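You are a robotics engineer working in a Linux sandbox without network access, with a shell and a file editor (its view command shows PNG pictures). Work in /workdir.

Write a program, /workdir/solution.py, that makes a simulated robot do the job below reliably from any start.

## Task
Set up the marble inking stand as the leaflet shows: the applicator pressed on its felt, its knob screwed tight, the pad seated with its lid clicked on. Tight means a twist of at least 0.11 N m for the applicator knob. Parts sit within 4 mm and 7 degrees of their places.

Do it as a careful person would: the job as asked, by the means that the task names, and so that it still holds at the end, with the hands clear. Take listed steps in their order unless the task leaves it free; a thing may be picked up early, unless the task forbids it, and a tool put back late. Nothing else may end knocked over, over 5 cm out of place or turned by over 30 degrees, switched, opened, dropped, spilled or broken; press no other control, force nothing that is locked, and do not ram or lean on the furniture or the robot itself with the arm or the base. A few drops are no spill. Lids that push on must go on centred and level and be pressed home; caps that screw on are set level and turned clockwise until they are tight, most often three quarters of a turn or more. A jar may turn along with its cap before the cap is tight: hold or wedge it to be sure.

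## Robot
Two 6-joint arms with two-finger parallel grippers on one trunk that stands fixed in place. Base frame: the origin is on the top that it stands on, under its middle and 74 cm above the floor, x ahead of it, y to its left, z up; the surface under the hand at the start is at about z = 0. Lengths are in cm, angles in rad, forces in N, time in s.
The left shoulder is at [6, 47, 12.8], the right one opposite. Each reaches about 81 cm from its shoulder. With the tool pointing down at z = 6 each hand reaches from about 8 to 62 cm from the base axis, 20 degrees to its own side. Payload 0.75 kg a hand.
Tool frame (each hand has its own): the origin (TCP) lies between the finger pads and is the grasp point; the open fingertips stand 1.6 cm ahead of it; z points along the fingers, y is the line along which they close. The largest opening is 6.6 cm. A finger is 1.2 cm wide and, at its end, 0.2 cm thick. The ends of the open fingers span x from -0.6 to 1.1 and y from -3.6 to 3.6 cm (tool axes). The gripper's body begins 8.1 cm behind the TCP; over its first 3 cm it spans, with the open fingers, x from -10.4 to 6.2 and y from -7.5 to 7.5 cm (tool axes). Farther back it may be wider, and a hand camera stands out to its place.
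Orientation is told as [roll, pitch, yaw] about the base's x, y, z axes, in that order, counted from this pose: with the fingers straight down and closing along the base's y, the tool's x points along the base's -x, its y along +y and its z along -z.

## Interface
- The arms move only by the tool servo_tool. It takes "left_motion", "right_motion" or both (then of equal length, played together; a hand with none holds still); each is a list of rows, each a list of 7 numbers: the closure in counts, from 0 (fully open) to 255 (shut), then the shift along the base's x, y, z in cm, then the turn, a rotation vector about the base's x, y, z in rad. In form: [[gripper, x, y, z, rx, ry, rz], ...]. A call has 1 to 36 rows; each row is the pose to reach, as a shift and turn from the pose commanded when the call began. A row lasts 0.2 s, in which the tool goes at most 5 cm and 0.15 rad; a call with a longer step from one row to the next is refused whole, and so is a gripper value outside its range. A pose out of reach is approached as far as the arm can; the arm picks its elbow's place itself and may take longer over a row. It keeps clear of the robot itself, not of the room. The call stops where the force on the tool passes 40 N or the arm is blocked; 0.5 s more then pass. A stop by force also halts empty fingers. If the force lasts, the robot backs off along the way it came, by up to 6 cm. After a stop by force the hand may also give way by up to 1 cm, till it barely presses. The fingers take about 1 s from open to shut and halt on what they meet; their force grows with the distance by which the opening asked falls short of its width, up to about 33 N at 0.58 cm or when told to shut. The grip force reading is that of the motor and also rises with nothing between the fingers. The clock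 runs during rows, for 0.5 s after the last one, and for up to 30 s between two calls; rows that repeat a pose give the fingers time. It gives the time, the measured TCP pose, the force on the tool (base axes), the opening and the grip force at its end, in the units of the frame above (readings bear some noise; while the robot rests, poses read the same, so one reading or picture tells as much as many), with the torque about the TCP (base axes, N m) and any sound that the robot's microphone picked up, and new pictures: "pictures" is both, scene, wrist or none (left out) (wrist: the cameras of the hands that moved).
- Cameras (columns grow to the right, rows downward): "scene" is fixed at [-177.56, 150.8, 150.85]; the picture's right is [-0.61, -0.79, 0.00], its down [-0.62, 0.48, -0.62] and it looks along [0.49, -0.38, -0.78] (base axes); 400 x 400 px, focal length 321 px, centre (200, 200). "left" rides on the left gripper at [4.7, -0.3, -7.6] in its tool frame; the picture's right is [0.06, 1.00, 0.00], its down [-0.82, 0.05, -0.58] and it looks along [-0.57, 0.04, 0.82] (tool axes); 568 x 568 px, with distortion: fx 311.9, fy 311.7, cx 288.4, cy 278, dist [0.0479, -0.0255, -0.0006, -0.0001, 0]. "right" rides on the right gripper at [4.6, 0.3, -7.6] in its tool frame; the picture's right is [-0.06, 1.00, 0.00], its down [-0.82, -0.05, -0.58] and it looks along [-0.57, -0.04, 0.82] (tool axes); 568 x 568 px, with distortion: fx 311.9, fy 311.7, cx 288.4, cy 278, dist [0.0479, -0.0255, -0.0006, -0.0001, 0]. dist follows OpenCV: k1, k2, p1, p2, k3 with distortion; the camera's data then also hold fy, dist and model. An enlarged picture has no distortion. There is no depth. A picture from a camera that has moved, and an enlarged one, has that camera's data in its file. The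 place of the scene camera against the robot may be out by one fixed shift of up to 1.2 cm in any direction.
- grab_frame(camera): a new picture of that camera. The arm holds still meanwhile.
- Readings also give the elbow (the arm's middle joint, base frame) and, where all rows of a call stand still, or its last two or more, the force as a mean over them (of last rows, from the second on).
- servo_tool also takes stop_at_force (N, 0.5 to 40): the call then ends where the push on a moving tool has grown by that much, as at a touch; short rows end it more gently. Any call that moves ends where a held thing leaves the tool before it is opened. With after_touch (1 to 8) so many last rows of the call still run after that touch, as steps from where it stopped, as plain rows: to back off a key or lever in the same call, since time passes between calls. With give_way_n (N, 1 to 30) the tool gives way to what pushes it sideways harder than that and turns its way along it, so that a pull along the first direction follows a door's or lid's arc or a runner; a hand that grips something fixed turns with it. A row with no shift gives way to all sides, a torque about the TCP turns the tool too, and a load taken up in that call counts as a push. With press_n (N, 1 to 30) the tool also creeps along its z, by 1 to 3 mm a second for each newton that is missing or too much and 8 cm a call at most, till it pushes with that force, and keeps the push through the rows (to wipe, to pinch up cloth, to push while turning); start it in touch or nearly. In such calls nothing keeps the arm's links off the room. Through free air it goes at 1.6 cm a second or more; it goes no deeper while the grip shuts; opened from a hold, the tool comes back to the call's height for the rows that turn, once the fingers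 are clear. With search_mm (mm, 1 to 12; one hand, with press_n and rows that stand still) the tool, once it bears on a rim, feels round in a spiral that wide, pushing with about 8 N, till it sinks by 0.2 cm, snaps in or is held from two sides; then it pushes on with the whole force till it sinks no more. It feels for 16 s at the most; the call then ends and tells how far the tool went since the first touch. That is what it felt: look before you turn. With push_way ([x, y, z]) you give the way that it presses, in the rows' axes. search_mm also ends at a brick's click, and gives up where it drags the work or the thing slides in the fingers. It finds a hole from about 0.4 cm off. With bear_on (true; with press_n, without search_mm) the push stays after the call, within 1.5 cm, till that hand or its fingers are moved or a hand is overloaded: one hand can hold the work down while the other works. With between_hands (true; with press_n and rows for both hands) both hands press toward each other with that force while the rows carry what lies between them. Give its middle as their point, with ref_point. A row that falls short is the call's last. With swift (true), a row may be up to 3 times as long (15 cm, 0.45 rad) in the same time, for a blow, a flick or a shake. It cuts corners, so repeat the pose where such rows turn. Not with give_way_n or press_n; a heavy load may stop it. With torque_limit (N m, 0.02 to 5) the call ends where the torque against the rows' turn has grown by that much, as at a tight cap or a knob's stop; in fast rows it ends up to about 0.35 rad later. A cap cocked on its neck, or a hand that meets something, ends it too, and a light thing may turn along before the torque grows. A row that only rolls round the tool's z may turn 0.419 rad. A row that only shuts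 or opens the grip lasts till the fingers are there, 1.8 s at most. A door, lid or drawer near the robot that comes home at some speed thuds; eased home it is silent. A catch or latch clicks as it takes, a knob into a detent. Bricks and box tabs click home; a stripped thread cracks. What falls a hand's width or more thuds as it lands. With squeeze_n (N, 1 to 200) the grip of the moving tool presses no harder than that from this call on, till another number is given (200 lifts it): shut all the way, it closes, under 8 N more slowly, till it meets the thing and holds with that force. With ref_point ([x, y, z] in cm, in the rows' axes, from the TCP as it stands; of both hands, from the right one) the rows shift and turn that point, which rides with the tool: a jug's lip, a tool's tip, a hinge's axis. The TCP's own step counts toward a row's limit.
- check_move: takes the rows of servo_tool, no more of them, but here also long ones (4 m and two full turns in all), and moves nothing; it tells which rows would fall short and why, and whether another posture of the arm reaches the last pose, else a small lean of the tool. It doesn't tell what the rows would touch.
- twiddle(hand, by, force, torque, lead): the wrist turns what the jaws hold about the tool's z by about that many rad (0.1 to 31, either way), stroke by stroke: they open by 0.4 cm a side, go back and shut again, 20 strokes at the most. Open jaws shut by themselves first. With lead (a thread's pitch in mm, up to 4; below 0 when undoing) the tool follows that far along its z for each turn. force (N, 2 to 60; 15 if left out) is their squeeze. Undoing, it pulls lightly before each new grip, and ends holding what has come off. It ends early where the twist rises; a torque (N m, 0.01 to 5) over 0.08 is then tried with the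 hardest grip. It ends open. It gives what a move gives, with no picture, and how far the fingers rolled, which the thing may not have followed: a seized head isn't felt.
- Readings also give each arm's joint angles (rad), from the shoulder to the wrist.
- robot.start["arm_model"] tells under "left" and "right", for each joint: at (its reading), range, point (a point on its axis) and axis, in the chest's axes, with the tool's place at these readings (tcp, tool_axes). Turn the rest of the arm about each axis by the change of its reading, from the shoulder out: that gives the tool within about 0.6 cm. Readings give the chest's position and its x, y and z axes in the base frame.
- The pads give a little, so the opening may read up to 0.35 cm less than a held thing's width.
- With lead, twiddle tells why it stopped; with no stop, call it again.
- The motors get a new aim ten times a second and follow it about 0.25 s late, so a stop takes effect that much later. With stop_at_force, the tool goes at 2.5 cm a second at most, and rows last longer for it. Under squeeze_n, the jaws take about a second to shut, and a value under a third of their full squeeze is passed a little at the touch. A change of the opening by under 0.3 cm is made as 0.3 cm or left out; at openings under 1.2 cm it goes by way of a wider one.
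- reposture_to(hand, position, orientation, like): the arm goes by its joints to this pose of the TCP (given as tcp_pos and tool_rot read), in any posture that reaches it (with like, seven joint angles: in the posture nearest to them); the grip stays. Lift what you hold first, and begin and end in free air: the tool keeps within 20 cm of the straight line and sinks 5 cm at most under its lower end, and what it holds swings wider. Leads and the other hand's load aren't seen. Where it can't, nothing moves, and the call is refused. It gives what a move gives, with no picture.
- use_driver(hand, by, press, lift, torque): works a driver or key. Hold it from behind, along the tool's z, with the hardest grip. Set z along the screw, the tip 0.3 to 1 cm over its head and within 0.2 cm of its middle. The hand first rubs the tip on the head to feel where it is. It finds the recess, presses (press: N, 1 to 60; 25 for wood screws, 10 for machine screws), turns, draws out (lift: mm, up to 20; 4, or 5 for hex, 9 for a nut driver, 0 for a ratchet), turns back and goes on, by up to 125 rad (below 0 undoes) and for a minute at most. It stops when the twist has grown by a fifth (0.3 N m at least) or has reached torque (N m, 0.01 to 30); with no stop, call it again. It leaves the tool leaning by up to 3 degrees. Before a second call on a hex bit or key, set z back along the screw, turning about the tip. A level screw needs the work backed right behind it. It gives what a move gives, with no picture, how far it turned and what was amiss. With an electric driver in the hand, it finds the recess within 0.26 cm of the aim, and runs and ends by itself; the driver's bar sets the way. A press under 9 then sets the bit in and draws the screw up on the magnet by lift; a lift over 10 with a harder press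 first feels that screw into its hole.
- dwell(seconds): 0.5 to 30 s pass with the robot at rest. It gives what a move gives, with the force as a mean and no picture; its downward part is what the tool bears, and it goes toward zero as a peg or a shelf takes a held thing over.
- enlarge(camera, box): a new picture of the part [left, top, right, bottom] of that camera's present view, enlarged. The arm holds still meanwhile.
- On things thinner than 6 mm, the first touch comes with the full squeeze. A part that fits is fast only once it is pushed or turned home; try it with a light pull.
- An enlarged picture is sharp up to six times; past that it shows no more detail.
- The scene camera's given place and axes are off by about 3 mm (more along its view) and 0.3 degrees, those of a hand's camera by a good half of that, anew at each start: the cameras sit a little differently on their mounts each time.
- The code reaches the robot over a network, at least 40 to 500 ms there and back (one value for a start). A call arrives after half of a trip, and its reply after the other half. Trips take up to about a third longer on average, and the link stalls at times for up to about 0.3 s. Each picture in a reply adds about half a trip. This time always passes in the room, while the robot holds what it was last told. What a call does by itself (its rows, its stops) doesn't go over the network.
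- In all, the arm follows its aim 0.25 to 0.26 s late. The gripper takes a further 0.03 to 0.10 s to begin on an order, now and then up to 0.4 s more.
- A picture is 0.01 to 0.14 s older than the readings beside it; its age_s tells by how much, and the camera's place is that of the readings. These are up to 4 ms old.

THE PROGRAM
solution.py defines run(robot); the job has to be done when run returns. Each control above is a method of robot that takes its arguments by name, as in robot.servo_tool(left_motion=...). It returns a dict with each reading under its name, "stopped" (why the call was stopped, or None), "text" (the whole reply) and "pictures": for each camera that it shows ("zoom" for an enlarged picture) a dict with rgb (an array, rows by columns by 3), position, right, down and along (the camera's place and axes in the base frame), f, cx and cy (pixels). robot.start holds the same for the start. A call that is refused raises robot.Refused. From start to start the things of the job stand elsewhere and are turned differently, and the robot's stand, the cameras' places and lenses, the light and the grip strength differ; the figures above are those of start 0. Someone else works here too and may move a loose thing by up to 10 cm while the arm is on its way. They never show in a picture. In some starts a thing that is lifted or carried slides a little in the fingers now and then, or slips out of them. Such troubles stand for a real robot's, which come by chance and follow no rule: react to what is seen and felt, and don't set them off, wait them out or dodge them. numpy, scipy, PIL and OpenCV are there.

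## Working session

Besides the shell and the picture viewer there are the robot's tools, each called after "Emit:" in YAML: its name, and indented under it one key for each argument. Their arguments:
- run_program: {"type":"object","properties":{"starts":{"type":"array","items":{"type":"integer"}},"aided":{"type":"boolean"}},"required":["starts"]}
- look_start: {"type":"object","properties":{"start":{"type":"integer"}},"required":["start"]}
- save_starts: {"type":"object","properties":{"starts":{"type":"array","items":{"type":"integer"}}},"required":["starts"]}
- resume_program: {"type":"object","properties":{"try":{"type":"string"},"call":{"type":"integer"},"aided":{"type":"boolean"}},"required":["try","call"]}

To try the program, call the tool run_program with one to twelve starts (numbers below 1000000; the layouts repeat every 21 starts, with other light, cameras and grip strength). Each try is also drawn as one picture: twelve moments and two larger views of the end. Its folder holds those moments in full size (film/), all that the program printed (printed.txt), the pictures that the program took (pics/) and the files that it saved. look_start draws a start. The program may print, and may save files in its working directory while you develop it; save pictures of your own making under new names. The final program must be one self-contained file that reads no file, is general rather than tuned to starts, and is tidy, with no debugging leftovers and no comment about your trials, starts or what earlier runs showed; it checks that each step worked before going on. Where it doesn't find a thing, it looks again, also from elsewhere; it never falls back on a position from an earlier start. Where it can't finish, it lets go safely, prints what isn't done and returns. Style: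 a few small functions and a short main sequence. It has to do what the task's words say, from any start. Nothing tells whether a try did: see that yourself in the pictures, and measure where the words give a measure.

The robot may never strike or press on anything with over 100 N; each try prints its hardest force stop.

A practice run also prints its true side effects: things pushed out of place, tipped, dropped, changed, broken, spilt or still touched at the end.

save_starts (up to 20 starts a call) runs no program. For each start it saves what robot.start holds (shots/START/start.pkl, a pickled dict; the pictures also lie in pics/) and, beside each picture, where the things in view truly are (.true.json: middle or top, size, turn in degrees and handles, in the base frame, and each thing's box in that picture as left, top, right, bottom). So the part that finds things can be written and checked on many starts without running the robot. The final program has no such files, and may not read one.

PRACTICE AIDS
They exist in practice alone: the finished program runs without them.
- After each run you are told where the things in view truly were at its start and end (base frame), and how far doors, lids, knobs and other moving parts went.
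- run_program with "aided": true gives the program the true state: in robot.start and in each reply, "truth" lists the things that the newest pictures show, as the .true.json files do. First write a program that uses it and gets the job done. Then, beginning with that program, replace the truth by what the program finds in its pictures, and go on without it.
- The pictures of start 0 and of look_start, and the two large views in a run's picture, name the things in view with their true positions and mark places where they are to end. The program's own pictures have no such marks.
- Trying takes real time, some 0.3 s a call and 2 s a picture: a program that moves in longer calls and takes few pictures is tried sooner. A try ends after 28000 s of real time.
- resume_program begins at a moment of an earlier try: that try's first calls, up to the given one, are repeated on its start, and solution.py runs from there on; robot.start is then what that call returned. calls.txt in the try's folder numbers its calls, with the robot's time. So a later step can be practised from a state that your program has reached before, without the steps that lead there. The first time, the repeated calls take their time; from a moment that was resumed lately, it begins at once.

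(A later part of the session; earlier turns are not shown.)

```bash
cd /workdir; cat src/40_arm.py src/50_find.py
```

```text
# ---------------------------------------------------------------- the arms

LEFT, RIGHT = 1, -1
UPPER_ARM, FOREARM, WRIST, CRANK, STRETCH = 30.59, 30.0, 20.0, 0.1974, 59.8
JOINT_RANGE = np.array([[-3.05, -1.815, 0.035, -3.05, 0.15, -3.05], [3.05, 1.22, 3.107, 3.05, 2.2, 3.05]])

# Balls (x, y, z, radius in the tool frame) that cover the hand and its open fingers.
HAND_BODY = np.array([[-8, 0, -12.5, 3.2], [4.7, 0, -7.8, 1.9], [0, 6, -9.5, 2.2], [0, -6, -9.5, 2.2],
                      [0, 0, -15, 4.5], [0, 0, -22, 4.5]])
FINGERS = np.array([[x, side * y, z, radius] for side in (-1, 1)
                    for x, y, z, radius in [(0.4, 2.6, 0.3, 0.8), (0.2, 3.3, -1.8, 1.5), (0, 3.9, -4.5, 2.3)]])
HAND = np.vstack([HAND_BODY, FINGERS])
FINGERTIP, WIDEST = shift(0.42, 0, 1.58), 6.6
CLEAR_HEIGHT, SWOOP, TOUCH = 13.5, 4.5, 5


def shoulder(side):
    return np.array([6.0, 47.0 * side, 12.8])


def tool_pose(side, joints):
    """Forward kinematics; joints are swing, shoulder, elbow, and the wrist's roll, bend and roll."""
    swing, lift, elbow, roll, bend, spin = joints
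    return (shift(*shoulder(side)) @ turn(z=swing) @ turn(y=lift + CRANK) @ shift(z=UPPER_ARM) @ turn(y=elbow - CRANK)
            @ shift(z=FOREARM) @ turn(z=roll) @ turn(y=bend) @ turn(z=spin) @ shift(z=WRIST))


def joints_for(side, pose):
    x, y, z = place(pose, [0, 0, -WRIST]) - shoulder(side)
    span = np.clip(math.hypot(x, y, z), 5, STRETCH)
    slope, swing = math.atan2(math.hypot(x, y), z), math.atan2(y, x)
    upper = slope - math.acos((UPPER_ARM ** 2 + span ** 2 - FOREARM ** 2) / (2 * UPPER_ARM * span))
    fore = slope + math.acos((FOREARM ** 2 + span ** 2 - UPPER_ARM ** 2) / (2 * FOREARM * span))
    wrist = Rotation.from_matrix(between(turn(z=swing) @ turn(y=fore), pose)[:3, :3]).as_euler("ZYZ")
    return np.array([swing, upper - CRANK, fore - upper + CRANK, *wrist])


def within_reach(side, pose):
    return tool_pose(side, np.clip(joints_for(side, pose), *JOINT_RANGE))


def clearance(side, pose):
    """Room to spare in cm from the joints' ends, the table, the robot's trunk and shoulder, and the room's sides."""
    joints = joints_for(side, pose)
    centres, radii = place(pose, HAND[:, :3]), HAND[:, 3]
    elbow_y = shoulder(side)[1] + UPPER_ARM * math.sin(joints[1] + CRANK) * math.sin(joints[0])
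    spare = [15 * min((joints - JOINT_RANGE[0]).min(), (JOINT_RANGE[1] - joints).min()), 6 * (joints[4] - 0.15),
             STRETCH + 0.7 - np.linalg.norm(place(pose, [0, 0, -WRIST]) - shoulder(side)),
             56 - abs(elbow_y), (centres[:, 2] - radii)[:len(HAND_BODY)].min() - 0.7]
    for x, y, top, radius in [(0, 0, 9, 5), (0, 0, 200, 3), (6, 47 * side, 8.3, 11.7), (6, 47 * side, 24, 5.5)]:
        sideways, above = np.hypot(centres[:, 0] - x, centres[:, 1] - y) - radius, centres[:, 2] - top
        outside = np.hypot(np.maximum(sideways, 0), np.maximum(above, 0))
        spare.append((outside + np.minimum(np.maximum(sideways, above), 0) - radii).min())
    return min(spare)


def gap_to(shape, pose, tool):
    """Distance from the hand and its fingers to the box round a thing."""
    centres, points = place(between(pose, tool), HAND[:, :3]), shape.points
    return (np.linalg.norm(centres - np.clip(centres, points.min(axis=0), points.max(axis=0)), axis=1) - HAND[:, 3]).min()


def joint_path(side, start, end):
    a, b = joints_for(side, start), joints_for(side, end)
    count = math.ceil(max(np.abs(b - a).sum() / 0.13, np.abs(b - a)[:3].sum() / 0.07, 1))
    return [tool_pose(side, joints) for joints in np.linspace(a, b, count + 1)[1:]]


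def straight_path(start, end, step):
    move = end[:3, 3] - start[:3, 3]
    twist = as_step(between(start, end))[3:]
    count = math.ceil(max(np.linalg.norm(move) / step, np.linalg.norm(twist) / 0.12, 1))
    return [shift(*move * part) @ start @ turn(*twist * part) for part in np.linspace(0, 1, count + 1)[1:]]


class Trouble(Exception):
    """A step went wrong and has to be tried again."""


class Lost(Trouble):
    """A thing is not where it was last seen."""


class Hand:
    """One arm with its gripper and camera. Its poses are those that the arm reads, good only near each other."""

    def __init__(self, robot, side):
        self.robot, self.side, self.name = robot, side, "left" if side == LEFT else "right"
        self.reading, self.closure, self.sounds = robot.start, 0, ""
        self.aim, self.rest = self.pose, shift(24, 30 * side, 22) @ DOWN
        self.mount = self.nominal_mount = between(self.pose, camera_pose(robot.start["pictures"][self.name]))
        self.table = self.stand = self.load = self.grasp = self.held = self.pinched = None

    @property
    def pose(self):
        pose = shift(*self.reading[self.name + "_tcp_pos"])
        pose[:3, :3] = Rotation.from_euler("xyz", self.reading[self.name + "_tool_rot"]).as_matrix()
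        return pose @ DOWN

    @property
    def width(self):
        return self.reading[self.name + "_gripper_width"]

    @property
    def push(self):
        return self.reading[self.name + "_wrist_force"][2]

    @property
    def twist(self):
        return -self.pose[:3, 2] @ self.reading[self.name + "_moment"]

    def motion(self, poses):
        return {self.name + "_motion": [[self.closure, *(pose[:3, 3] - self.aim[:3, 3]).round(4).tolist(),
                                         *as_step(pose @ np.linalg.inv(self.aim))[3:].round(5).tolist()] for pose in poses]}

    def reaches(self, pose):
        return "fall short" not in self.robot.check_move(**self.motion([pose]))["text"]

    def follow(self, poses, **options):
        """Command the poses row by row. A stop is trouble, unless it was asked for by a torque limit."""
        for first in range(0, len(poses), 36):
            batch = [within_reach(self.side, pose) for pose in poses[first:first + 36]]
            self.reading = self.robot.servo_tool(**self.motion(batch), pictures="none", **options)
            self.sounds += str(self.reading.get("heard") or "")
            self.aim = self.pose if self.reading["stopped"] or "out of reach" in self.reading["text"] else batch[-1]
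            if self.reading["stopped"] and "torque_limit" in options:
                return
            if self.reading["stopped"]:
                raise Trouble(f"the {self.name} arm was stopped: {self.reading['stopped']}")

    def move(self, *poses, step=1.5):
        self.follow([row for a, b in zip((self.aim, *poses), poses) for row in straight_path(a, b, step)] + [poses[-1]])

    def travel(self, pose, height=CLEAR_HEIGHT):
        """Swing to a pose at a safe height, by way of the rest pose if the direct way is tight."""
        start, end = (shift(z=max(0, height - tool[2, 3])) @ tool for tool in (self.aim, pose))
        rest = joints_for(self.side, self.rest)[:5]
        detour = [start, *(tool_pose(self.side, [*rest, joints_for(self.side, tool)[5]]) for tool in (start, end)), end]
        ways = [[row for a, b in zip(stops, stops[1:]) for row in joint_path(self.side, a, b)]
                for stops in ([start, end], detour)]
        way = max(ways, key=lambda rows: min(1, *(clearance(self.side, row) for row in rows)))
        self.follow(straight_path(self.aim, start, 2) + [shift(z=max(0, height - row[2, 3])) @ row for row in way]
                    + straight_path(end, pose, 2) + [pose])

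    def swoop(self, pose, back=UP):
        """Come to a pose from well back, so that the joints' friction holds them the same way each time.

        Most of what the tool then misses by is taken off later commands, unless it has touched something.
        """
        start = shift(*SWOOP * back) @ pose
        self.follow(straight_path(self.aim, start, 1.5) + [start] + straight_path(start, pose, 0.6) + [pose])
        if self.push < TOUCH:
            self.aim = self.aim @ offset(0.7 * as_step(between(self.aim, self.pose)))

    def ease_off(self):
        """Take back the command until the tool no longer leans on anything."""
        for _ in range(14):
            if self.push > TOUCH - 1:
                self.move(shift(z=0.25) @ self.aim)
                self.aim = self.pose

    def grip(self, width, **options):
        self.closure = round(255 * (1 - min(width / WIDEST, 1)))
        self.follow([self.aim] * 3, **options)

    def pinch(self, width, squeeze=200):
        """Shut the fingers on something of a known width."""
        self.pinched = width
        self.grip(0, squeeze_n=squeeze)
        if not self.holds:
            raise Lost("the fingers missed")

    @property
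    def holds(self):
        return self.closure == 255 and abs(self.width - self.pinched) < 0.55

    def release(self):
        self.ease_off()
        self.load = None
        self.grip(self.width + 1.5, squeeze_n=200)
        self.move(self.aim @ shift(z=-7), step=1.0)
        self.grip(WIDEST)

    def look(self):
        shot = self.robot.grab_frame(camera=self.name)["pictures"][self.name]
        tool = camera_pose(shot) @ np.linalg.inv(self.nominal_mount)
        return Picture(shot, tool, tool @ self.mount, self.width, self.table)

    def calibrate(self):
        """Learn the table's colour, and from the open fingers where the camera really sits."""
        picture = self.look()
        picture.hidden = picture.border
        fingers = Shape("fingers", DARK, (), [finger(self.width, side) for side in (-1, 1)])
        seen = fit(picture, fingers, picture.tool, (0.2, 0.2, 0.2, 0.002, 0.002, 0.002))
        self.mount, self.table = between(seen.pose, picture.camera), picture.table


# ---------------------------------------------------------------- finding things

SURVEY_VIEWS, SURVEY_HEIGHT = [(27, 25), (10, 25)], 32


class Bench:
    """The two hands, where each thing was last seen, and the parts that sit on the stand (in its frame)."""

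    def __init__(self, robot):
        self.hands = [Hand(robot, LEFT), Hand(robot, RIGHT)]
        self.known, self.seated, self.view = {}, {}, None
        self.troubles, self.random = 0, np.random.default_rng(0)

    def on_stand(self, stand):
        return [(shape, stand @ pose) for shape, pose in self.seated.items() if shape is not FELT]

    def rank(self, options, merit):
        """The options, best first; after trouble near-best ones get a turn too, so that a retry differs."""
        return sorted(options, key=lambda option: -merit(option) - 0.3 * min(self.troubles, 3) * self.random.random())


def survey(bench):
    """Look over the whole table with both hands and note roughly where the loose things lie."""
    pictures = []
    for hand in bench.hands:
        for x, y in SURVEY_VIEWS + min(bench.troubles, 1) * bench.random.uniform(-4, 3, (2, 2)):
            hand.travel(shift(x, y * hand.side, SURVEY_HEIGHT) @ turn(y=0.2) @ DOWN)
            if hand.table is None:
                hand.calibrate()
            pictures.append(hand.look())
        hand.travel(hand.rest)
    grid = level_grid((12, 0, 1.7), (28, 52))
    allowed = (np.hypot(grid[..., 0], grid[..., 1]) > 8) & (np.hypot(grid[..., 0] - 6, abs(grid[..., 1]) - 47) > 10.5)
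    for shape in (STAND, LID, PAD, BLOCK, FELT, KNOB):
        if shape not in bench.seated:
            score, flat = max((spot(picture, shape, grid, allowed) for picture in pictures), key=lambda found: found[0])
            bench.known[shape] = shift(z=-1.5) @ flat
            allowed &= (abs(place(np.linalg.inv(flat), grid)[..., :2]) > np.array(shape.size[:2]) / 2 + 1.2).any(axis=-1)


def reach_ahead(tool):
    """How far the hand comes toward the foot of the leaflet, which leans away from the robot."""
    return (place(tool, HAND_BODY[:, :3]) @ [1, 0, -0.4] + HAND_BODY[:, 3]).max()


def comfort(hand, *tools):
    """How well tool poses suit the arm: room to spare first, then a hand that stays near and little wrist roll."""
    room = min(clearance(hand.side, tool) for tool in tools)
    ahead = max(reach_ahead(tool) for tool in tools)
    return 2 * min(room, 2) - 0.5 * max(0, ahead - 28) - 0.1 * abs(joints_for(hand.side, tools[0])[5])


def suitability(bench, hand, tool):
    """Comfort at a working pose and on the way in, less a penalty for crowding the stand and the parts on it."""
    way = [tool, tool @ shift(z=-3.5), tool @ shift(z=-7)]
    gaps = [gap_to(shape, pose, near) - 0.7 for shape, pose in bench.on_stand(hand.stand) for near in way]
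    return comfort(hand, *way) + 5 * min(0, gap_to(STAND, hand.stand, tool), *gaps)


def middle(shape, pose):
    return place(pose, [0, 0, KNOB_MIDDLE if shape is KNOB else 0])


def doubt(shape, cm):
    """The spread of a pose that is known to about so many cm."""
    return np.array([1, 1, 1, 0.2, 0.2, 1e-3 if shape is KNOB else 0.15]) * cm


def look_over(bench, hand, point, headings, height):
    views = [shift(*point[:2], 1) @ turn(z=angle) @ turn(roll, pitch) @ DOWN @ shift(1.5, 0, -height)
             for angle, pitch, roll in product(headings, (0, 0.3, -0.3), (0, 0.3, -0.3))]
    hand.travel(bench.rank(views, lambda view: comfort(hand, view) - 3 * lean(view @ DOWN))[0])
    return hand.look()


def study_stand(bench, hand):
    """Find the stand from right above it, as this hand reads it."""
    pose = bench.known[STAND]
    for _ in range(3):
        picture = bench.view = look_over(bench, hand, pose[:3, 3], heading(pose) + np.array([0.5, -0.5]) * math.pi, 14)
        found = best_fit(find(picture, STAND, pose[:3, 3], 12)).pose
        guesses = [guess for guess in (pose, found, found @ HALF_TURN) if guess[:3, 0] @ pose[:3, 0] > 0 or not bench.seated]
        seen = best_fit(fit(picture, STAND, guess, (0.5, 0.5, 0.5, 0.05, 0.05, 0.05), bench.on_stand(guess))
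                        for guess in guesses)
        if seen.support < 0.7:
            break
        pose = hand.stand = bench.known[STAND] = seen.pose
        if np.linalg.norm(between(picture.tool, pose)[:2, 3] - [-1.5, 0]) < 3:
            return
    raise Lost("the stand is not to be seen")


def track_stand(bench, hand, picture, cm=0.3, also_behind=()):
    """Renew the stand's pose from a picture that shows part of it."""
    behind = bench.on_stand(hand.stand) + list(also_behind)
    seen = refit(picture, STAND, hand.stand, np.array([1, 1, 1, 0.04, 0.04, 0.06]) * cm, behind)
    if seen.support < 0.6:
        raise Trouble("the stand is not where it was")
    hand.stand = bench.known[STAND] = seen.pose


def over_stand(hand, shape, pose):
    return (abs(middle(shape, between(hand.stand, pose))[:2]) < np.array(STAND.size[:2]) / 2 - 1).all()


def plausible(hand, picture, shape, pose):
    """Whether a fitted part has its own tone and does not sink into the stand or the table."""
    floor = POCKET_FLOOR - 0.7 if over_stand(hand, shape, pose) and shape.tone != WOOD else -3
    return place(between(hand.stand, pose), shape.points)[:, 2].min() > floor and fills(picture, shape, pose)


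def locate(bench, hand, shape):
    """Find a part from right above it: where it was last seen, round about there, or else on the stand."""
    pose, elsewhere = bench.known[shape], [hand.stand]
    pockets = place(hand.stand, [[SMALL_POCKET, 0, 0], [LARGE_POCKET, 0, 0]])
    for _ in range(5):
        point, seen = middle(shape, pose), Fit(pose)
        headings = np.arange(8) * math.pi / 4 if shape is KNOB else heading(pose) + np.array([0, math.pi])
        picture = look_over(bench, hand, point, headings, 12)
        for reach, avoid in ((4, ()), (13, pockets), (13, ())):
            if seen.support < 0.75:
                fits = find(picture, shape, point, reach, avoid)
                seen = best_fit([seen] + [found for found in fits if plausible(hand, picture, shape, found.pose)])
        if seen.support > 0.55:
            pose = bench.known[shape] = seen.pose
            if seen.shown > 0.85 and np.linalg.norm((middle(shape, pose) - point)[:2]) < 2.5:
                return pose
        elif elsewhere:
            pose = elsewhere.pop()
        else:
            break
    raise Lost(f"the {shape.name} is not to be found")
```

```bash
cd /workdir; cat src/60_handle.py
```

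```text
# ---------------------------------------------------------------- taking

@dataclass
class Handling:
    """How a part is held and put in; lengths in cm."""
    seat: np.ndarray    # its place in the stand's frame
    tips: float         # height of the fingertips over its underside
    rim: float          # height over the seat at which it can first catch on something
    play: float         # how closely it has to be lined up
    asides: list        # steps (tool axes) that show it against a plain background over its seat
    squeeze: float = 200
    press: tuple = ()


HANDLING = {
    FELT: Handling(shift(SMALL_POCKET, 0, POCKET_FLOOR), -0.1, 0.65, 0.08, [], squeeze=10),
    BLOCK: Handling(shift(SMALL_POCKET, 0, POCKET_FLOOR + 0.3), 0.8, 0.4, 0.055, [(0.8, 0)], press=(30, 30)),
    KNOB: Handling(shift(SMALL_POCKET, 0, POCKET_FLOOR + 0.3 + BLOCK_TOP), 1.65, 0.3, 0.06, [(0, 5), (0, -5)]),
    PAD: Handling(shift(LARGE_POCKET, 0, POCKET_FLOOR), 0.85, 0.65, 0.055, [(1.0, 0)]),
    LID: Handling(shift(LARGE_POCKET, 0, POCKET_FLOOR + PAD_SHOULDER), 0.45, 0.65, 0.06, [(1.2, 0)], press=(18, 28)),
}


def flat_grasps(shape):
    """Tool poses in a flat part's frame. The felt may also be taken near an end, or by its ends."""
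    spots = [(0, -0.4)] + (shape is FELT) * [(0, 1.8), (0, -1.8), (0.5, 0), (0.5, 1), (0.5, -1)]
    return [turn(z=(across + flip) * math.pi) @ shift(along, 0, HANDLING[shape].tips) @ turn(y=pitch) @ DOWN
            @ np.linalg.inv(FINGERTIP)
            for (across, along), flip, pitch in product(spots, (0, 1), (0, 0.15, -0.15, 0.3, -0.3, 0.45, -0.45))]


def width_of(shape, grasp):
    return np.ptp(shape.points @ grasp[:3, 1])


def grasp_merit(bench, hand, shape, pose, grasp):
    """A good grasp suits the arm, is upright and central, and keeps both fingertips high."""
    tool, width = pose @ grasp, width_of(shape, grasp)
    tips = place(tool @ FINGERTIP, [[0, side * (width / 2 + 0.6), 0] for side in (-1, 1)])
    return (suitability(bench, hand, tool) + 0.5 * min(0, clearance(hand.side, tool @ shift(z=-7 - SWOOP)))
            - 3 * lean(tool @ DOWN) + 4 * tips[:, 2].min() - 0.4 * (width + np.linalg.norm((grasp @ FINGERTIP)[:2, 3])))


def seize(bench, hand, shape, pose, grasps, later_merit=lambda grasp: 0):
    """Close in on a part while watching it, and grip it."""
    for grasp in bench.rank(grasps, lambda option: grasp_merit(bench, hand, shape, pose, option) + later_merit(option))[:6]:
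        hand.travel(pose @ grasp @ shift(z=-7 - SWOOP))
        if hand.reaches(pose @ grasp):
            break
    for back, cm in ((7, 0.7), (3.5, 0.4), (0.7, 0.2), (0.7, 0.2), (0.7, 0.2)):
        if back == 3.5:
            hand.grip(width_of(shape, grasp) + 2)
        hand.swoop(pose @ grasp @ shift(z=-back), -(pose @ grasp)[:3, 2])
        picture = hand.look()
        seen = refit(picture, shape, pose, doubt(shape, cm))
        if seen.support < (0.45 if fills(picture, shape, seen.pose) else 0.8):
            raise Trouble(f"the {shape.name} has moved")
        pose = bench.known[shape] = seen.pose
        miss = between(pose @ grasp, picture.tool)[:3, 3]
        if back < 1 and abs(miss[:2]).max() < 0.15:
            break
    hand.move(hand.aim @ shift(z=-miss[2]), step=0.3)
    hand.ease_off()
    hand.pinch(width_of(shape, grasp), HANDLING[shape].squeeze)
    hand.load, hand.grasp, hand.held = shape, grasp, between(hand.pose, pose)


def lift(hand):
    hand.move(shift(z=4) @ hand.aim)
    check_hold(hand, 0.3)


def check_hold(hand, cm):
    """See how the part now sits in the fingers: they keep it centred and square, but it can slide and pitch."""
    shape, picture = hand.load, hand.look()
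    guess = picture.tool @ offset(as_step(hand.held @ hand.grasp) * [1, 0, 1, 0, 1, 0]) @ np.linalg.inv(hand.grasp)
    across = abs(hand.grasp[:3, 1])
    freedom = np.r_[1 - 0.8 * across, 0.3 + 0.7 * across]
    seen = fit(picture, shape, guess, doubt(shape, cm) * freedom)
    if seen.support < 0.65:
        seen = best_fit([seen, fit(picture, shape, guess, doubt(shape, 0.8) * freedom)])
    if seen.support < 0.45 or not hand.holds:
        raise Trouble(f"the {shape.name} has slipped in the fingers")
    hand.held = between(picture.tool, seen.pose)


# ---------------------------------------------------------------- placing

HOVER, BOARD_TOP, HEADROOM = 0.25, 0.8, 3.0
DETOURS = [np.zeros(2)] + [far * turn(z=k * math.pi / 4)[:2, 0] for far in (5, 10) for k in range(8)]


def tool_at(hand, goal):
    """The tool pose that brings the held part to a pose in the stand's frame."""
    return hand.stand @ goal @ np.linalg.inv(hand.held)


def obstacles(bench, hand):
    """Upright cylinders (x, y, top, radius) round the boards and the things on the table."""
    loose = [(shape, shift(z=BOARD_TOP) @ pose) for shape, pose in bench.known.items()
             if shape not in (STAND, hand.load, *bench.seated)]
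    clouds = [place(pose, shape.points) for shape, pose in [(STAND, hand.stand), *bench.on_stand(hand.stand), *loose]]
    return np.array([[0, 0, BOARD_TOP, 100]] + [
        [*cloud.mean(axis=0)[:2], cloud[:, 2].max(), np.linalg.norm((cloud - cloud.mean(axis=0))[:, :2], axis=1).max()]
        for cloud in clouds])


def skim(hand, way, things):
    """The way at the least heights at which the hand and its load clear the things, rising in good time."""
    balls = np.vstack([HAND, np.pad(place(hand.held, hand.load.points[::7]), ((0, 0), (0, 1)))])
    centres, spots = np.array([place(tool, balls[:, :3]) for tool in way])[:, :, None], np.array(way)[:, :3, 3]
    near = np.linalg.norm(centres[..., :2] - things[:, :2], axis=-1) < balls[:, 3:] + things[:, 3] + 1.5
    rises = np.where(near, things[:, 2] + HEADROOM + balls[:, 3:] - centres[..., 2], -np.inf).max(axis=(1, 2))
    heights = (spots[:, 2] + rises - cdist(spots[:, :2], spots[:, :2])).max(axis=1)
    return [shift(z=height - tool[2, 3]) @ tool for height, tool in zip(heights, way)]


def carry(bench, hand, end):
    """Carry the held part low, round other things rather than over them, so that a slip does no harm."""
    direct, things = [hand.aim, *joint_path(hand.side, hand.aim, end)], obstacles(bench, hand)
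    bulges = np.sin(np.linspace(0, math.pi, len(direct)))
    ways = [(skim(hand, [shift(*bulge * detour) @ tool for bulge, tool in zip(bulges, direct)], things), detour)
            for detour in DETOURS]
    way, _ = max(ways, key=lambda option: comfort(hand, *option[0][::2]) - np.array(option[0])[:, 2, 3].mean()
                 - 0.08 * np.linalg.norm(option[1]))
    hand.move(*way, end, step=2.5)


def miss_of(bench, hand, goal, cm=0.3):
    """Look at the stand and tell by how much the held part misses a pose in its frame."""
    picture = hand.look()
    track_stand(bench, hand, picture, cm, [(hand.load, picture.tool @ hand.held)])
    return as_step(between(hand.stand @ goal, picture.tool @ hand.held))


def hover_height(hand):
    """How high over its seat the held part, and the fingertips beside it, are just clear of the rim."""
    tips = place(between(hand.held, FINGERTIP), list(product((-0.5, 0.5), (-2, 2), [0])))
    return HANDLING[hand.load].rim + HOVER - min(0, tips[:, 2].min())


def line_up(bench, hand, seat, slack):
    """Let the held part hover just over its seat; tells whether it is closely enough in line to go in."""
    shape, how = hand.load, HANDLING[hand.load]
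    above = shift(z=SWOOP + 1) @ tool_at(hand, seat)
    if how.asides:
        hand.move(above, max((above @ shift(*step) for step in how.asides), key=lambda tool: comfort(hand, tool)))
        check_hold(hand, 0.2)
    for attempt, extra in enumerate((1.5, 0, 0, 0, 0, 0)):
        hover = shift(z=hover_height(hand) + extra) @ seat
        hand.swoop(tool_at(hand, hover), hand.stand[:3, 2])
        miss = miss_of(bench, hand, hover, 0.5 if extra else 0.3)
        sideways = abs(miss[:2]) + (shape is not KNOB) * abs(miss[5]) * np.array(shape.size[1::-1]) / 2
        if not extra and sideways.max() < how.play + slack + 0.005 * attempt and abs(miss[2]) < HOVER:
            return True
    return False


def insert(bench, hand, seat, depth):
    """Lower the held part into its seat until it stands no higher than depth over it; the felt is let drop."""
    carry(bench, hand, shift(z=SWOOP + 1) @ tool_at(hand, seat))
    slack = 0
    for _ in range(6):
        if not line_up(bench, hand, seat, slack):
            slack += 0.02
        elif hand.load is FELT:
            return
        else:
            hand.move(shift(*-(hover_height(hand) + 0.2) * hand.stand[:3, 2]) @ hand.aim, step=0.4)
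            if miss_of(bench, hand, seat)[2] < depth:
                return
    raise Trouble(f"the {hand.load.name} would not go in")


def press(bench, hand, shape):
    """Press a part home: the block with a firm push, the lid until it clicks."""
    for force in HANDLING[shape].press:
        hand.follow([hand.aim] * 25, press_n=force)
        clicked = any(sound in either.sounds for either in bench.hands for sound in ("snap", "click"))
        if clicked if shape is LID else hand.push > 0.9 * force:
            return
    if HANDLING[shape].press:
        raise Trouble(f"the {shape.name} did not go home")


def seats(shape):
    return [HANDLING[shape].seat @ flip for flip in (np.eye(4), HALF_TURN)]


def seat_taken(bench, hand, picture, shape):
    """The seat in which the picture shows a flat part to sit, or None if it matches better lying on the rim."""
    cover = [(KNOB, hand.stand @ bench.seated.get(KNOB, HANDLING[KNOB].seat))] * (shape is not FELT)
    nudges = [shift(), shift(0.7, 0, 0.3), shift(-0.7, 0, 0.3), shift(0, 0.7, 0.3), shift(0, -0.7, 0.3)]
    seat, seen = max(((seat, fit(picture, shape, hand.stand @ nudge @ seat, doubt(shape, 0.3), cover))
                      for seat, nudge in product(seats(shape)[:2 if shape is LID else 1], nudges)),
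                     key=lambda option: option[1].support)
    miss = as_step(between(hand.stand @ seat, seen.pose))
    square = np.linalg.norm(miss[:2]) < 0.3 and -0.8 < miss[2] < 0.35 and np.linalg.norm(miss[3:]) < 0.11
    return seat if square and seen.support > 0.6 and fills(picture, shape, seen.pose) else None


def inspect(bench, hand, shape):
    """See that a flat part sits in its seat now that the hand has let go."""
    picture, seat = hand.look(), HANDLING[shape].seat
    bench.known[shape] = hand.stand @ seat
    track_stand(bench, hand, picture, also_behind=[(shape, hand.stand @ seat)] * (shape is not FELT))
    if seat_taken(bench, hand, picture, shape) is None:
        raise Trouble(f"the {shape.name} does not sit in its place")
    bench.seated[shape] = seat


def fit_flat(bench, hand, shape):
    """Felt, block, pad or lid: take it, put it in with the camera over the stand's near end, press, let go."""

    def seat_merit(seat, grasp):
        tool = hand.stand @ seat @ grasp
        return suitability(bench, hand, tool) + np.sign(seat[0, 3]) * (seat @ grasp)[0, 0]

    bench.seated.pop(shape, None)
    last_seen_there = bench.troubles and over_stand(hand, shape, bench.known[shape])
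    seat = seat_taken(bench, hand, bench.view, shape) if last_seen_there else None
    if seat is None:
        seize(bench, hand, shape, locate(bench, hand, shape), flat_grasps(shape),
              lambda grasp: max(seat_merit(seat, grasp) for seat in seats(shape)))
        lift(hand)
        seat = max(seats(shape), key=lambda option: seat_merit(option, np.linalg.inv(hand.held)))
        insert(bench, hand, seat, 0.7 if shape is LID else 0.25)
    elif shape is not FELT:
        seize(bench, hand, shape, hand.stand @ seat, flat_grasps(shape))
    if hand.load:
        press(bench, hand, shape)
        hand.release()
    inspect(bench, hand, shape)
```

```bash
cd /workdir; cat src/70_knob.py src/80_job.py; cat dev/hooks.py
```

```text
# ---------------------------------------------------------------- the knob

SPINS = [turn(z=angle) for angle in np.arange(24) * math.pi / 12]
THREAD, PITCH = 0.65, 0.1
TIGHT, ROLL_FRICTION = 0.16, 0.04
END_GRASPS = [shift(z=KNOB_TOP / 2) @ turn(z=pitch) @ turn(y=-math.pi / 2) @ turn(z=flip * math.pi) @ DOWN
              @ shift(z=0.4) @ np.linalg.inv(FINGERTIP) for pitch in (0, 0.25, -0.25, 0.5, -0.5) for flip in (0.5, -0.5)]


def side_grasps(slants, flips=(0,)):
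    """Tool poses on the head of a lying knob; the tool leans toward the knob's top by a slant."""
    return [shift(z=KNOB_HEAD) @ turn(z=roll) @ turn(y=slant - math.pi / 2) @ turn(z=flip) @ DOWN
            @ shift(z=0.75 - abs(roll)) @ np.linalg.inv(FINGERTIP)
            for slant, flip, roll in product(slants, flips, (0, 0.2, -0.2))]


def top_grasp(spin=0.0):
    return shift(z=HANDLING[KNOB].tips + FINGERTIP[2, 3]) @ turn(z=spin) @ DOWN


def set_down(bench, hand, goal):
    """Put the held knob down at a pose in the stand's frame."""
    carry(bench, hand, shift(z=SWOOP + 1.5) @ tool_at(hand, goal) @ shift(z=-7))
    for back, cm in ((7, 0.8), (3, 0.4), (0, 0.3)):
        if back != 3:
            check_hold(hand, 0.2)
        hand.swoop(shift(z=1.2) @ tool_at(hand, goal) @ shift(z=-back))
        miss = miss_of(bench, hand, goal, cm)
    hand.move(shift(z=-(goal[:3, :3] @ miss[:3])[2] - 0.1) @ hand.aim, step=0.4)
    hand.release()
    bench.known[KNOB] = hand.stand @ goal


def turn_knob_up(bench, hand, pose):
    """Stand the lying knob up in the empty large pocket; if it lies awkwardly, first lay it there a better way."""
    floor, steep = HANDLING[PAD].seat, side_grasps((0.7, 0.6, 0.8))
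    seize(bench, hand, KNOB, pose, steep + side_grasps((0, 0.2, 0.4, -0.2, -0.4), (0, math.pi)) + END_GRASPS,
          lambda grasp: 4.5 * any(grasp is option for option in steep))
    lift(hand)
    upright = any(hand.grasp is option for option in steep)

    def merit(goal):
        next_grasp = 0 if upright else suitability(bench, hand, hand.stand @ goal @ steep[0])
        return suitability(bench, hand, tool_at(hand, goal)) + next_grasp

    set_down(bench, hand, bench.rank([floor @ spin @ (np.eye(4) if upright else ON_ITS_SIDE) for spin in SPINS], merit)[0])


def stand_knob_up(bench, hand, shape):
    """Leave the knob standing upright, and give its pose."""
    bench.seated.pop(shape, None)
    for turns_left in (3, 2, 1, 0):
        pose = locate(bench, hand, shape)
        if lean(pose) < 0.6:
            if over_stand(hand, shape, pose):
                bench.seated[shape] = between(hand.stand, pose)
            return pose
        if turns_left:
            turn_knob_up(bench, hand, pose)
    raise Trouble("the knob does not stand up")


def rolled(hand, tool, spin):
    """The tool pose with the wrist rolled to an angle."""
    return tool @ turn(z=spin - joints_for(hand.side, tool)[5])


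def free_roll(hand):
    """First and last angle of the longest stretch over which the wrist has room to roll over the stud."""
    tool = hand.stand @ HANDLING[KNOB].seat @ top_grasp()
    spins = np.arange(-2.8, 2.85, 0.1)
    rooms = np.array([min(clearance(hand.side, rolled(hand, tool, spin)), 32 - reach_ahead(rolled(hand, tool, spin)))
                      for spin in spins])
    free = groupby(zip(spins, rooms >= min(1, np.percentile(rooms, 70))), key=lambda pair: pair[1])
    stretch = max((list(group) for ok, group in free if ok), key=len)
    return stretch[0][0], stretch[-1][0]


def steady_twist(hand):
    readings = [hand.twist]
    for _ in range(4):
        hand.follow([hand.aim])
        readings.append(hand.twist)
    return np.mean(readings)


def tighten(hand, friction):
    """Turn on in small steps until the twist is well over what counts as tight; tells whether it got there."""
    for _ in range(14):
        twist = steady_twist(hand) - friction
        if twist > TIGHT:
            break
        hand.follow([hand.aim @ turn(z=0.04)])
    return twist > 0.85 * TIGHT


def regrip(hand, pose, roll):
    """Take the knob on the stud anew: centred, and no lower than its head, or the fingers would prise the block up."""
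    tool = rolled(hand, hand.stand @ pose @ shift(z=0.3) @ top_grasp(), roll)
    for _ in range(5):
        hand.swoop(tool, hand.stand[:3, 2])
        miss = between(tool, hand.pose)[:3, 3]
        if np.linalg.norm(miss[:2]) < 0.13 and abs(miss[2]) < 0.25:
            break
    hand.pinch(KNOB.size[1])


def screw(bench, hand):
    """Turn the knob that stands on the stud, stroke by stroke, until it is tight."""
    seat, (first, last) = HANDLING[KNOB].seat, free_roll(hand)
    frictions, height = [ROLL_FRICTION], between(seat, bench.seated[KNOB])[2, 3]
    while height > -3 * PITCH:
        pose, stroke = shift(z=max(0, height)) @ seat, max(last - 0.6 - first, (last - first) / 2)
        if hand.holds:
            stroke = min(stroke, 2)
        else:
            hand.travel(shift(z=SWOOP) @ rolled(hand, hand.stand @ pose @ top_grasp(), first), 0)
            if len(frictions) == 1:
                track_stand(bench, hand, hand.look(), 0.8)
            del bench.seated[KNOB]
            regrip(hand, pose, first)
        bench.seated[KNOB] = pose
        hand.follow([shift(z=-0.04 * angle) @ hand.aim @ turn(z=angle)
                     for angle in np.linspace(0, stroke, math.ceil(stroke / 0.14) + 1)[1:]], torque_limit=0.1)
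        friction = np.median(frictions)
        if (hand.reading["stopped"] or hand.twist - friction > 0.08) and tighten(hand, friction):
            return
        frictions.append(hand.twist)
        height -= PITCH * stroke / (2 * math.pi)
        hand.grip(KNOB.size[1] + 1.7)
    raise Trouble("the knob does not get tight")


def on_stud(bench):
    return KNOB in bench.seated and np.linalg.norm(between(HANDLING[KNOB].seat, bench.seated[KNOB])[:3, 3]) < 1.2


def fit_knob(bench, hand, shape):
    """Set the upright knob on the block's stud and screw it tight."""
    seat = HANDLING[shape].seat
    if bench.troubles and not on_stud(bench) and seat_taken(bench, hand, bench.view, BLOCK) is None:
        fit_flat(bench, hand, BLOCK)
    if not on_stud(bench):
        pose = stand_knob_up(bench, hand, shape)
    if not on_stud(bench):
        bench.seated.pop(shape, None)
        upright = hand.stand @ shift(*between(hand.stand, pose)[:3, 3])
        seize(bench, hand, shape, upright, [top_grasp(k * math.pi / 4) for k in range(8)])
        lift(hand)
        start = between(hand.stand, rolled(hand, tool_at(hand, seat), free_roll(hand)[0]) @ hand.held)
        insert(bench, hand, seat @ shift(z=THREAD) @ turn(z=heading(start)), 0.16)
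        hand.load, bench.known[shape], bench.seated[shape] = None, hand.stand @ seat, seat @ shift(z=THREAD)
    screw(bench, hand)
    hand.release()
    bench.seated[shape] = seat
    inspect(bench, hand, BLOCK)


# ---------------------------------------------------------------- the job

STEPS = [(FELT, fit_flat, "the felt laid in the small pocket"),
         (KNOB, stand_knob_up, "the knob stood up ready"),
         (BLOCK, fit_flat, "the applicator pressed on its felt"),
         (KNOB, fit_knob, "the knob screwed tight"),
         (PAD, fit_flat, "the pad seated in the large pocket"),
         (LID, fit_flat, "the lid clicked on")]
ATTEMPTS = 8


def let_go(bench, hand):
    """After trouble: put back what the hand still holds, or note where it was lost, and draw the hand back."""
    hand.ease_off()
    if hand.load and hand.holds:
        tool = bench.known[hand.load] @ np.linalg.inv(hand.held)
        carry(bench, hand, shift(z=SWOOP) @ tool)
        hand.swoop(shift(z=0.2) @ tool)
    elif hand.load:
        bench.known[hand.load] = shift(*hand.pose[:2, 3], 1) @ turn(z=heading(hand.pose))
    hand.release()


def nearer_first(bench, shape):
    """The hands, the one first that has to stretch less for a part and its seat; the knob's seat counts more."""
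    points = np.array([bench.known[shape][:2, 3], (bench.known[STAND] @ HANDLING[shape].seat)[:2, 3]])
    extra = [0, 4 * (shape is KNOB)]
    return sorted(bench.hands, key=lambda hand: max(np.linalg.norm(points - shoulder(hand.side)[:2], axis=1) + extra))


def persist(robot, bench, shape, step):
    """Do one step with the nearer hand, trying again after trouble; tells whether it got done."""
    lost = not bench.known
    for bench.troubles in range(ATTEMPTS):
        try:
            for hand in bench.hands:
                if hand.closure:
                    let_go(bench, hand)
            if lost:
                survey(bench)
            hand, other = nearer_first(bench, shape)
            if not np.allclose(other.aim, other.rest, atol=0.01):
                other.travel(other.rest)
            if hand.stand is None or bench.troubles:
                study_stand(bench, hand)
            step(bench, hand, shape)
            return True
        except (Trouble, robot.Refused) as trouble:
            print(f"{shape.name}: {trouble}")
            lost = isinstance(trouble, Lost) or not bench.known
    return False


def run(robot):
    bench, undone = Bench(robot), list(STEPS)
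    while undone and persist(robot, bench, *undone[0][:2]):
        undone.pop(0)
    for hand in bench.hands:
        with suppress(Trouble, robot.Refused):
            if hand.closure:
                let_go(bench, hand)
        with suppress(Trouble, robot.Refused):
            if hand.closure:
                hand.release()
            hand.travel(hand.rest)
    print("Not done: " + ", ".join(text for *_, text in undone) if undone else "The inking stand is set up.")


# ---------------------------------------------------------------- DEV HOOKS
import pickle, traceback, builtins, time
np.set_printoptions(precision=2, suppress=True, linewidth=200)
LOG, EVENTS, OUT, T0, WATCHDOG = [], [], open("out.txt", "w"), time.time(), 1500
def say(*a): builtins.print(f"[{len(LOG)}]", *a, file=OUT, flush=True)
def print(*a): say("PRINT", *a); builtins.print(f"[{len(LOG)}]", *[str(x)[:150] for x in a])
class Spy:
    def __init__(s, robot): s.robot, s.start, s.Refused, s.n = robot, robot.start, robot.Refused, 0; s.last_truth = []; s.t = s.slow = 0
    def __getattr__(s, name):
        def call(**kw):
            if time.time() - T0 > WATCHDOG: raise KeyboardInterrupt("watchdog")
            t = time.time(); r = getattr(s.robot, name)(**kw); s.n += 1; wall = time.time() - t
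            if wall > 15 and wall > 10 * (r.get("t", 0) - s.t): say("  SLOW", name, round(wall)); s.slow += 1
            s.t = r.get("t", s.t)
            if s.slow >= 3: raise KeyboardInterrupt("slow simulator")
            if "out of reach" in r.get("text", ""): say("  REACH", r["text"][r["text"].index("out of reach"):][50:150].split("\n")[0])
            if r.get('pictures') and 'truth' in r: s.last_truth = r['truth']
            LOG.append({"wall": wall, "call": name, "n": s.n, "args": kw, **{k: v for k, v in r.items() if k != "pictures"}})
            if r.get('heard') or r.get('stopped'): say("  HEARD", r.get('heard'), "STOP", r.get('stopped'))
            return r
        return call
def _truth(hand, shape):
    for t in hand.robot.last_truth:
        if shape.name == t["name"].split()[-1]: return t
def _rel(hand, shape):
    t, s = _truth(hand, shape), _truth(hand, STAND)
    if not t or not s: return None
    p = (turn(z=-math.radians(s['yaw']))[:3, :3] @ (np.array(t['centre']) - [*s['centre'][:2], 0]))
    p[2] -= t['size'][2] / 2
    return np.r_[(p - HANDLING[shape].seat[:3, 3]) * 10, (t['yaw'] - s['yaw'] + 90) % 180 - 90, t['tilt']]
MM = np.array([10, 10, 10, 57.3, 57.3, 57.3])
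def f1(a): return None if a is None else np.round(a, 1)
_look = Hand.look
def _spy_look(self):
    p = _look(self); p.n = self.robot.n
    LOG[-1].update(pic=dict(jpg=cv2.imencode('.jpg', p.rgb, [cv2.IMWRITE_JPEG_QUALITY, 97, cv2.IMWRITE_JPEG_SAMPLING_FACTOR, cv2.IMWRITE_JPEG_SAMPLING_FACTOR_444])[1], lens=p.lens, tool=p.tool, camera=p.camera, table=p.table, width=self.width), fits=[], side=self.name,
                   by=traceback.extract_stack(limit=3)[1].name, load=self.load and self.load.name, held=self.held)
    p.entry = LOG[-1]; self.last_picture = p
    return p
Hand.look = _spy_look
def _log_fit(fn, label):
    def wrapped(picture, shape, guess, spread, *a, **k):
        r = f = fn(picture, shape, guess, spread, *a, **k)
        if label == "find": f = best_fit(r)
        by = traceback.extract_stack(limit=2)[0].name
        if hasattr(picture, "entry") and shape.name != "fingers" and by not in ("refit", "find", "<listcomp>"):
            picture.entry["fits"].append((shape.name, guess, spread, f.pose, f.support, f.shown, by, [(s.name, p) for s, p in a[0]] if a and label != 'find' else []))
            if by == "seize": say("   take", shape.name, "moved", f1(as_step(between(guess, f.pose)) * MM), f"su {f.support:.2f}/{f.shown:.2f}", "at", f1(between(picture.tool, f.pose)[:3, 3] * 10))
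            if by == "locate": say("  locate", shape.name, spread, f1(middle(shape, f.pose)), "lean", round(math.degrees(lean(f.pose))), f"su {f.support:.2f}/{f.shown:.2f}", [(t['centre'], t['tilt']) for t in picture.entry.get('truth', []) if t['name'].split()[-1] == shape.name])
        return r
    return wrapped
fit, refit, find = _log_fit(fit, 'fit'), _log_fit(refit, 'refit'), _log_fit(find, 'find')
def _last(hand, name):
    return max((f for f in hand.last_picture.entry['fits'] if f[0] == name), key=lambda f: f[4] * f[5], default=None)
def _wrap(name):
    def deco(after):
        fn = globals()[name]
        def wrapped(*a, **k):
            r = None
            try:
                r = fn(*a, **k); return r
            finally:
                try: after(r, *a, **k)
                except Exception as e: say("hook", name, repr(e))
        globals()[name] = wrapped
    return deco
@_wrap('miss_of')
def _(r, bench, hand, goal, cm=0):
    s = _last(hand, 'stand'); shape = hand.load; by = traceback.extract_stack(limit=3)[0].name
    est = as_step(between(hand.stand @ HANDLING[shape].seat, hand.last_picture.tool @ hand.held)) * MM
    tr = _rel(hand, shape)
    EVENTS.append(dict(kind=by, n=len(LOG), shape=shape.name, est=est, truth=tr, tool=between(hand.stand, hand.last_picture.tool), support=s[4]))
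    say("  ", by, f1(None if r is None else r * MM), f"st {s[4]:.2f}/{s[5]:.2f}", "est", f1(est[:3]), "true", f1(tr), "Fz", hand.push)
@_wrap('check_hold')
def _(r, hand, cm):
    s = _last(hand, hand.load.name); d = as_step(between(s[1], s[3])) * MM
    if cm > 0.25 or abs(d[:3]).max() > 1 or abs(d[3:]).max() > 2 or s[4] < 0.7: say("   hold", hand.load.name, f1(d), f"su {s[4]:.2f}/{s[5]:.2f}", "w", hand.width, "tips", f1(between(hand.held, FINGERTIP)[:3, 3] * 10))
@_wrap('study_stand')
def _(r, bench, hand):
    s = _last(hand, 'stand'); say("stand", hand.name, hand.stand is not None and f1(as_step(hand.stand)), s and f"{s[4]:.2f}/{s[5]:.2f}")
@_wrap('seat_taken')
def _(r, bench, hand, picture, shape):
    s = max((f for f in picture.entry['fits'] if f[0] == shape.name), key=lambda f: f[4])
    est = as_step(between(hand.stand @ HANDLING[shape].seat, s[3])) * MM
    tr = _rel(hand, shape)
    EVENTS.append(dict(kind='inspect', n=len(LOG), shape=shape.name, est=est, truth=tr, tool=between(hand.stand, picture.tool), support=s[4]))
    say("INSPECT", shape.name, r is not None, f1(est[:3]), "tilt", round(math.degrees(lean(between(hand.stand, s[3]))), 1), f"su {s[4]:.2f}/{s[5]:.2f}", "true", f1(tr))
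@_wrap('press')
def _(r, bench, hand, shape):
    if HANDLING[shape].press: say("  press", hand.reading[hand.name + "_wrist_force"], hand.sounds)
@_wrap('seize')
def _(r, bench, hand, shape, *a):
    say("  seize", shape.name, hand.name, "lean", round(math.degrees(lean(hand.pose @ DOWN))), "w", hand.width, "Fz", hand.push, hand.load and f1(between(hand.held, FINGERTIP)[:3, 3] * 10))
@_wrap('locate')
def _(r, bench, hand, shape):
    t = _truth(hand, shape)
    say("  LOCATED", shape.name, r is not None and (f1(middle(shape, r)), round(math.degrees(lean(r)))), t and (t['centre'], t['tilt']))
@_wrap('steady_twist')
def _(r, hand): say("   twist", round(r, 3), "q7", round(joints_for(hand.side, hand.pose)[5], 2))
@_wrap('survey')
def _(r, bench): say("survey", {s.name: f1(p[:2, 3]).tolist() for s, p in bench.known.items()})
_follow = Hand.follow
def _spy_follow(self, poses, **options):
    room = min(clearance(self.side, p) for p in poses)
    if room < 0.3: say("   ROOM", round(room, 1), traceback.extract_stack(limit=4)[0].name, traceback.extract_stack(limit=4)[1].name)
    _follow(self, poses, **options)
    if 'torque_limit' in options: say("   stroke", len(poses), "Mz", round(self.twist, 2), "Fz", self.push, "w", self.width, "at", f1(between(self.stand @ HANDLING[KNOB].seat, self.pose)[:3, 3] * 10))
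Hand.follow = _spy_follow
_run = run
def run(robot):
    t0 = time.time()
    try:
        _run(Spy(robot))
    except BaseException:
        say(traceback.format_exc()); builtins.print(traceback.format_exc()[-300:])
    finally:
        say("real time", round(time.time() - t0), "cpu", round(time.process_time()), "robot", LOG and next((e["t"] for e in LOG[::-1] if "t" in e), 0))
        pickle.dump(LOG, open("log.pkl", "wb")); pickle.dump(EVENTS, open("events.pkl", "wb"))
```

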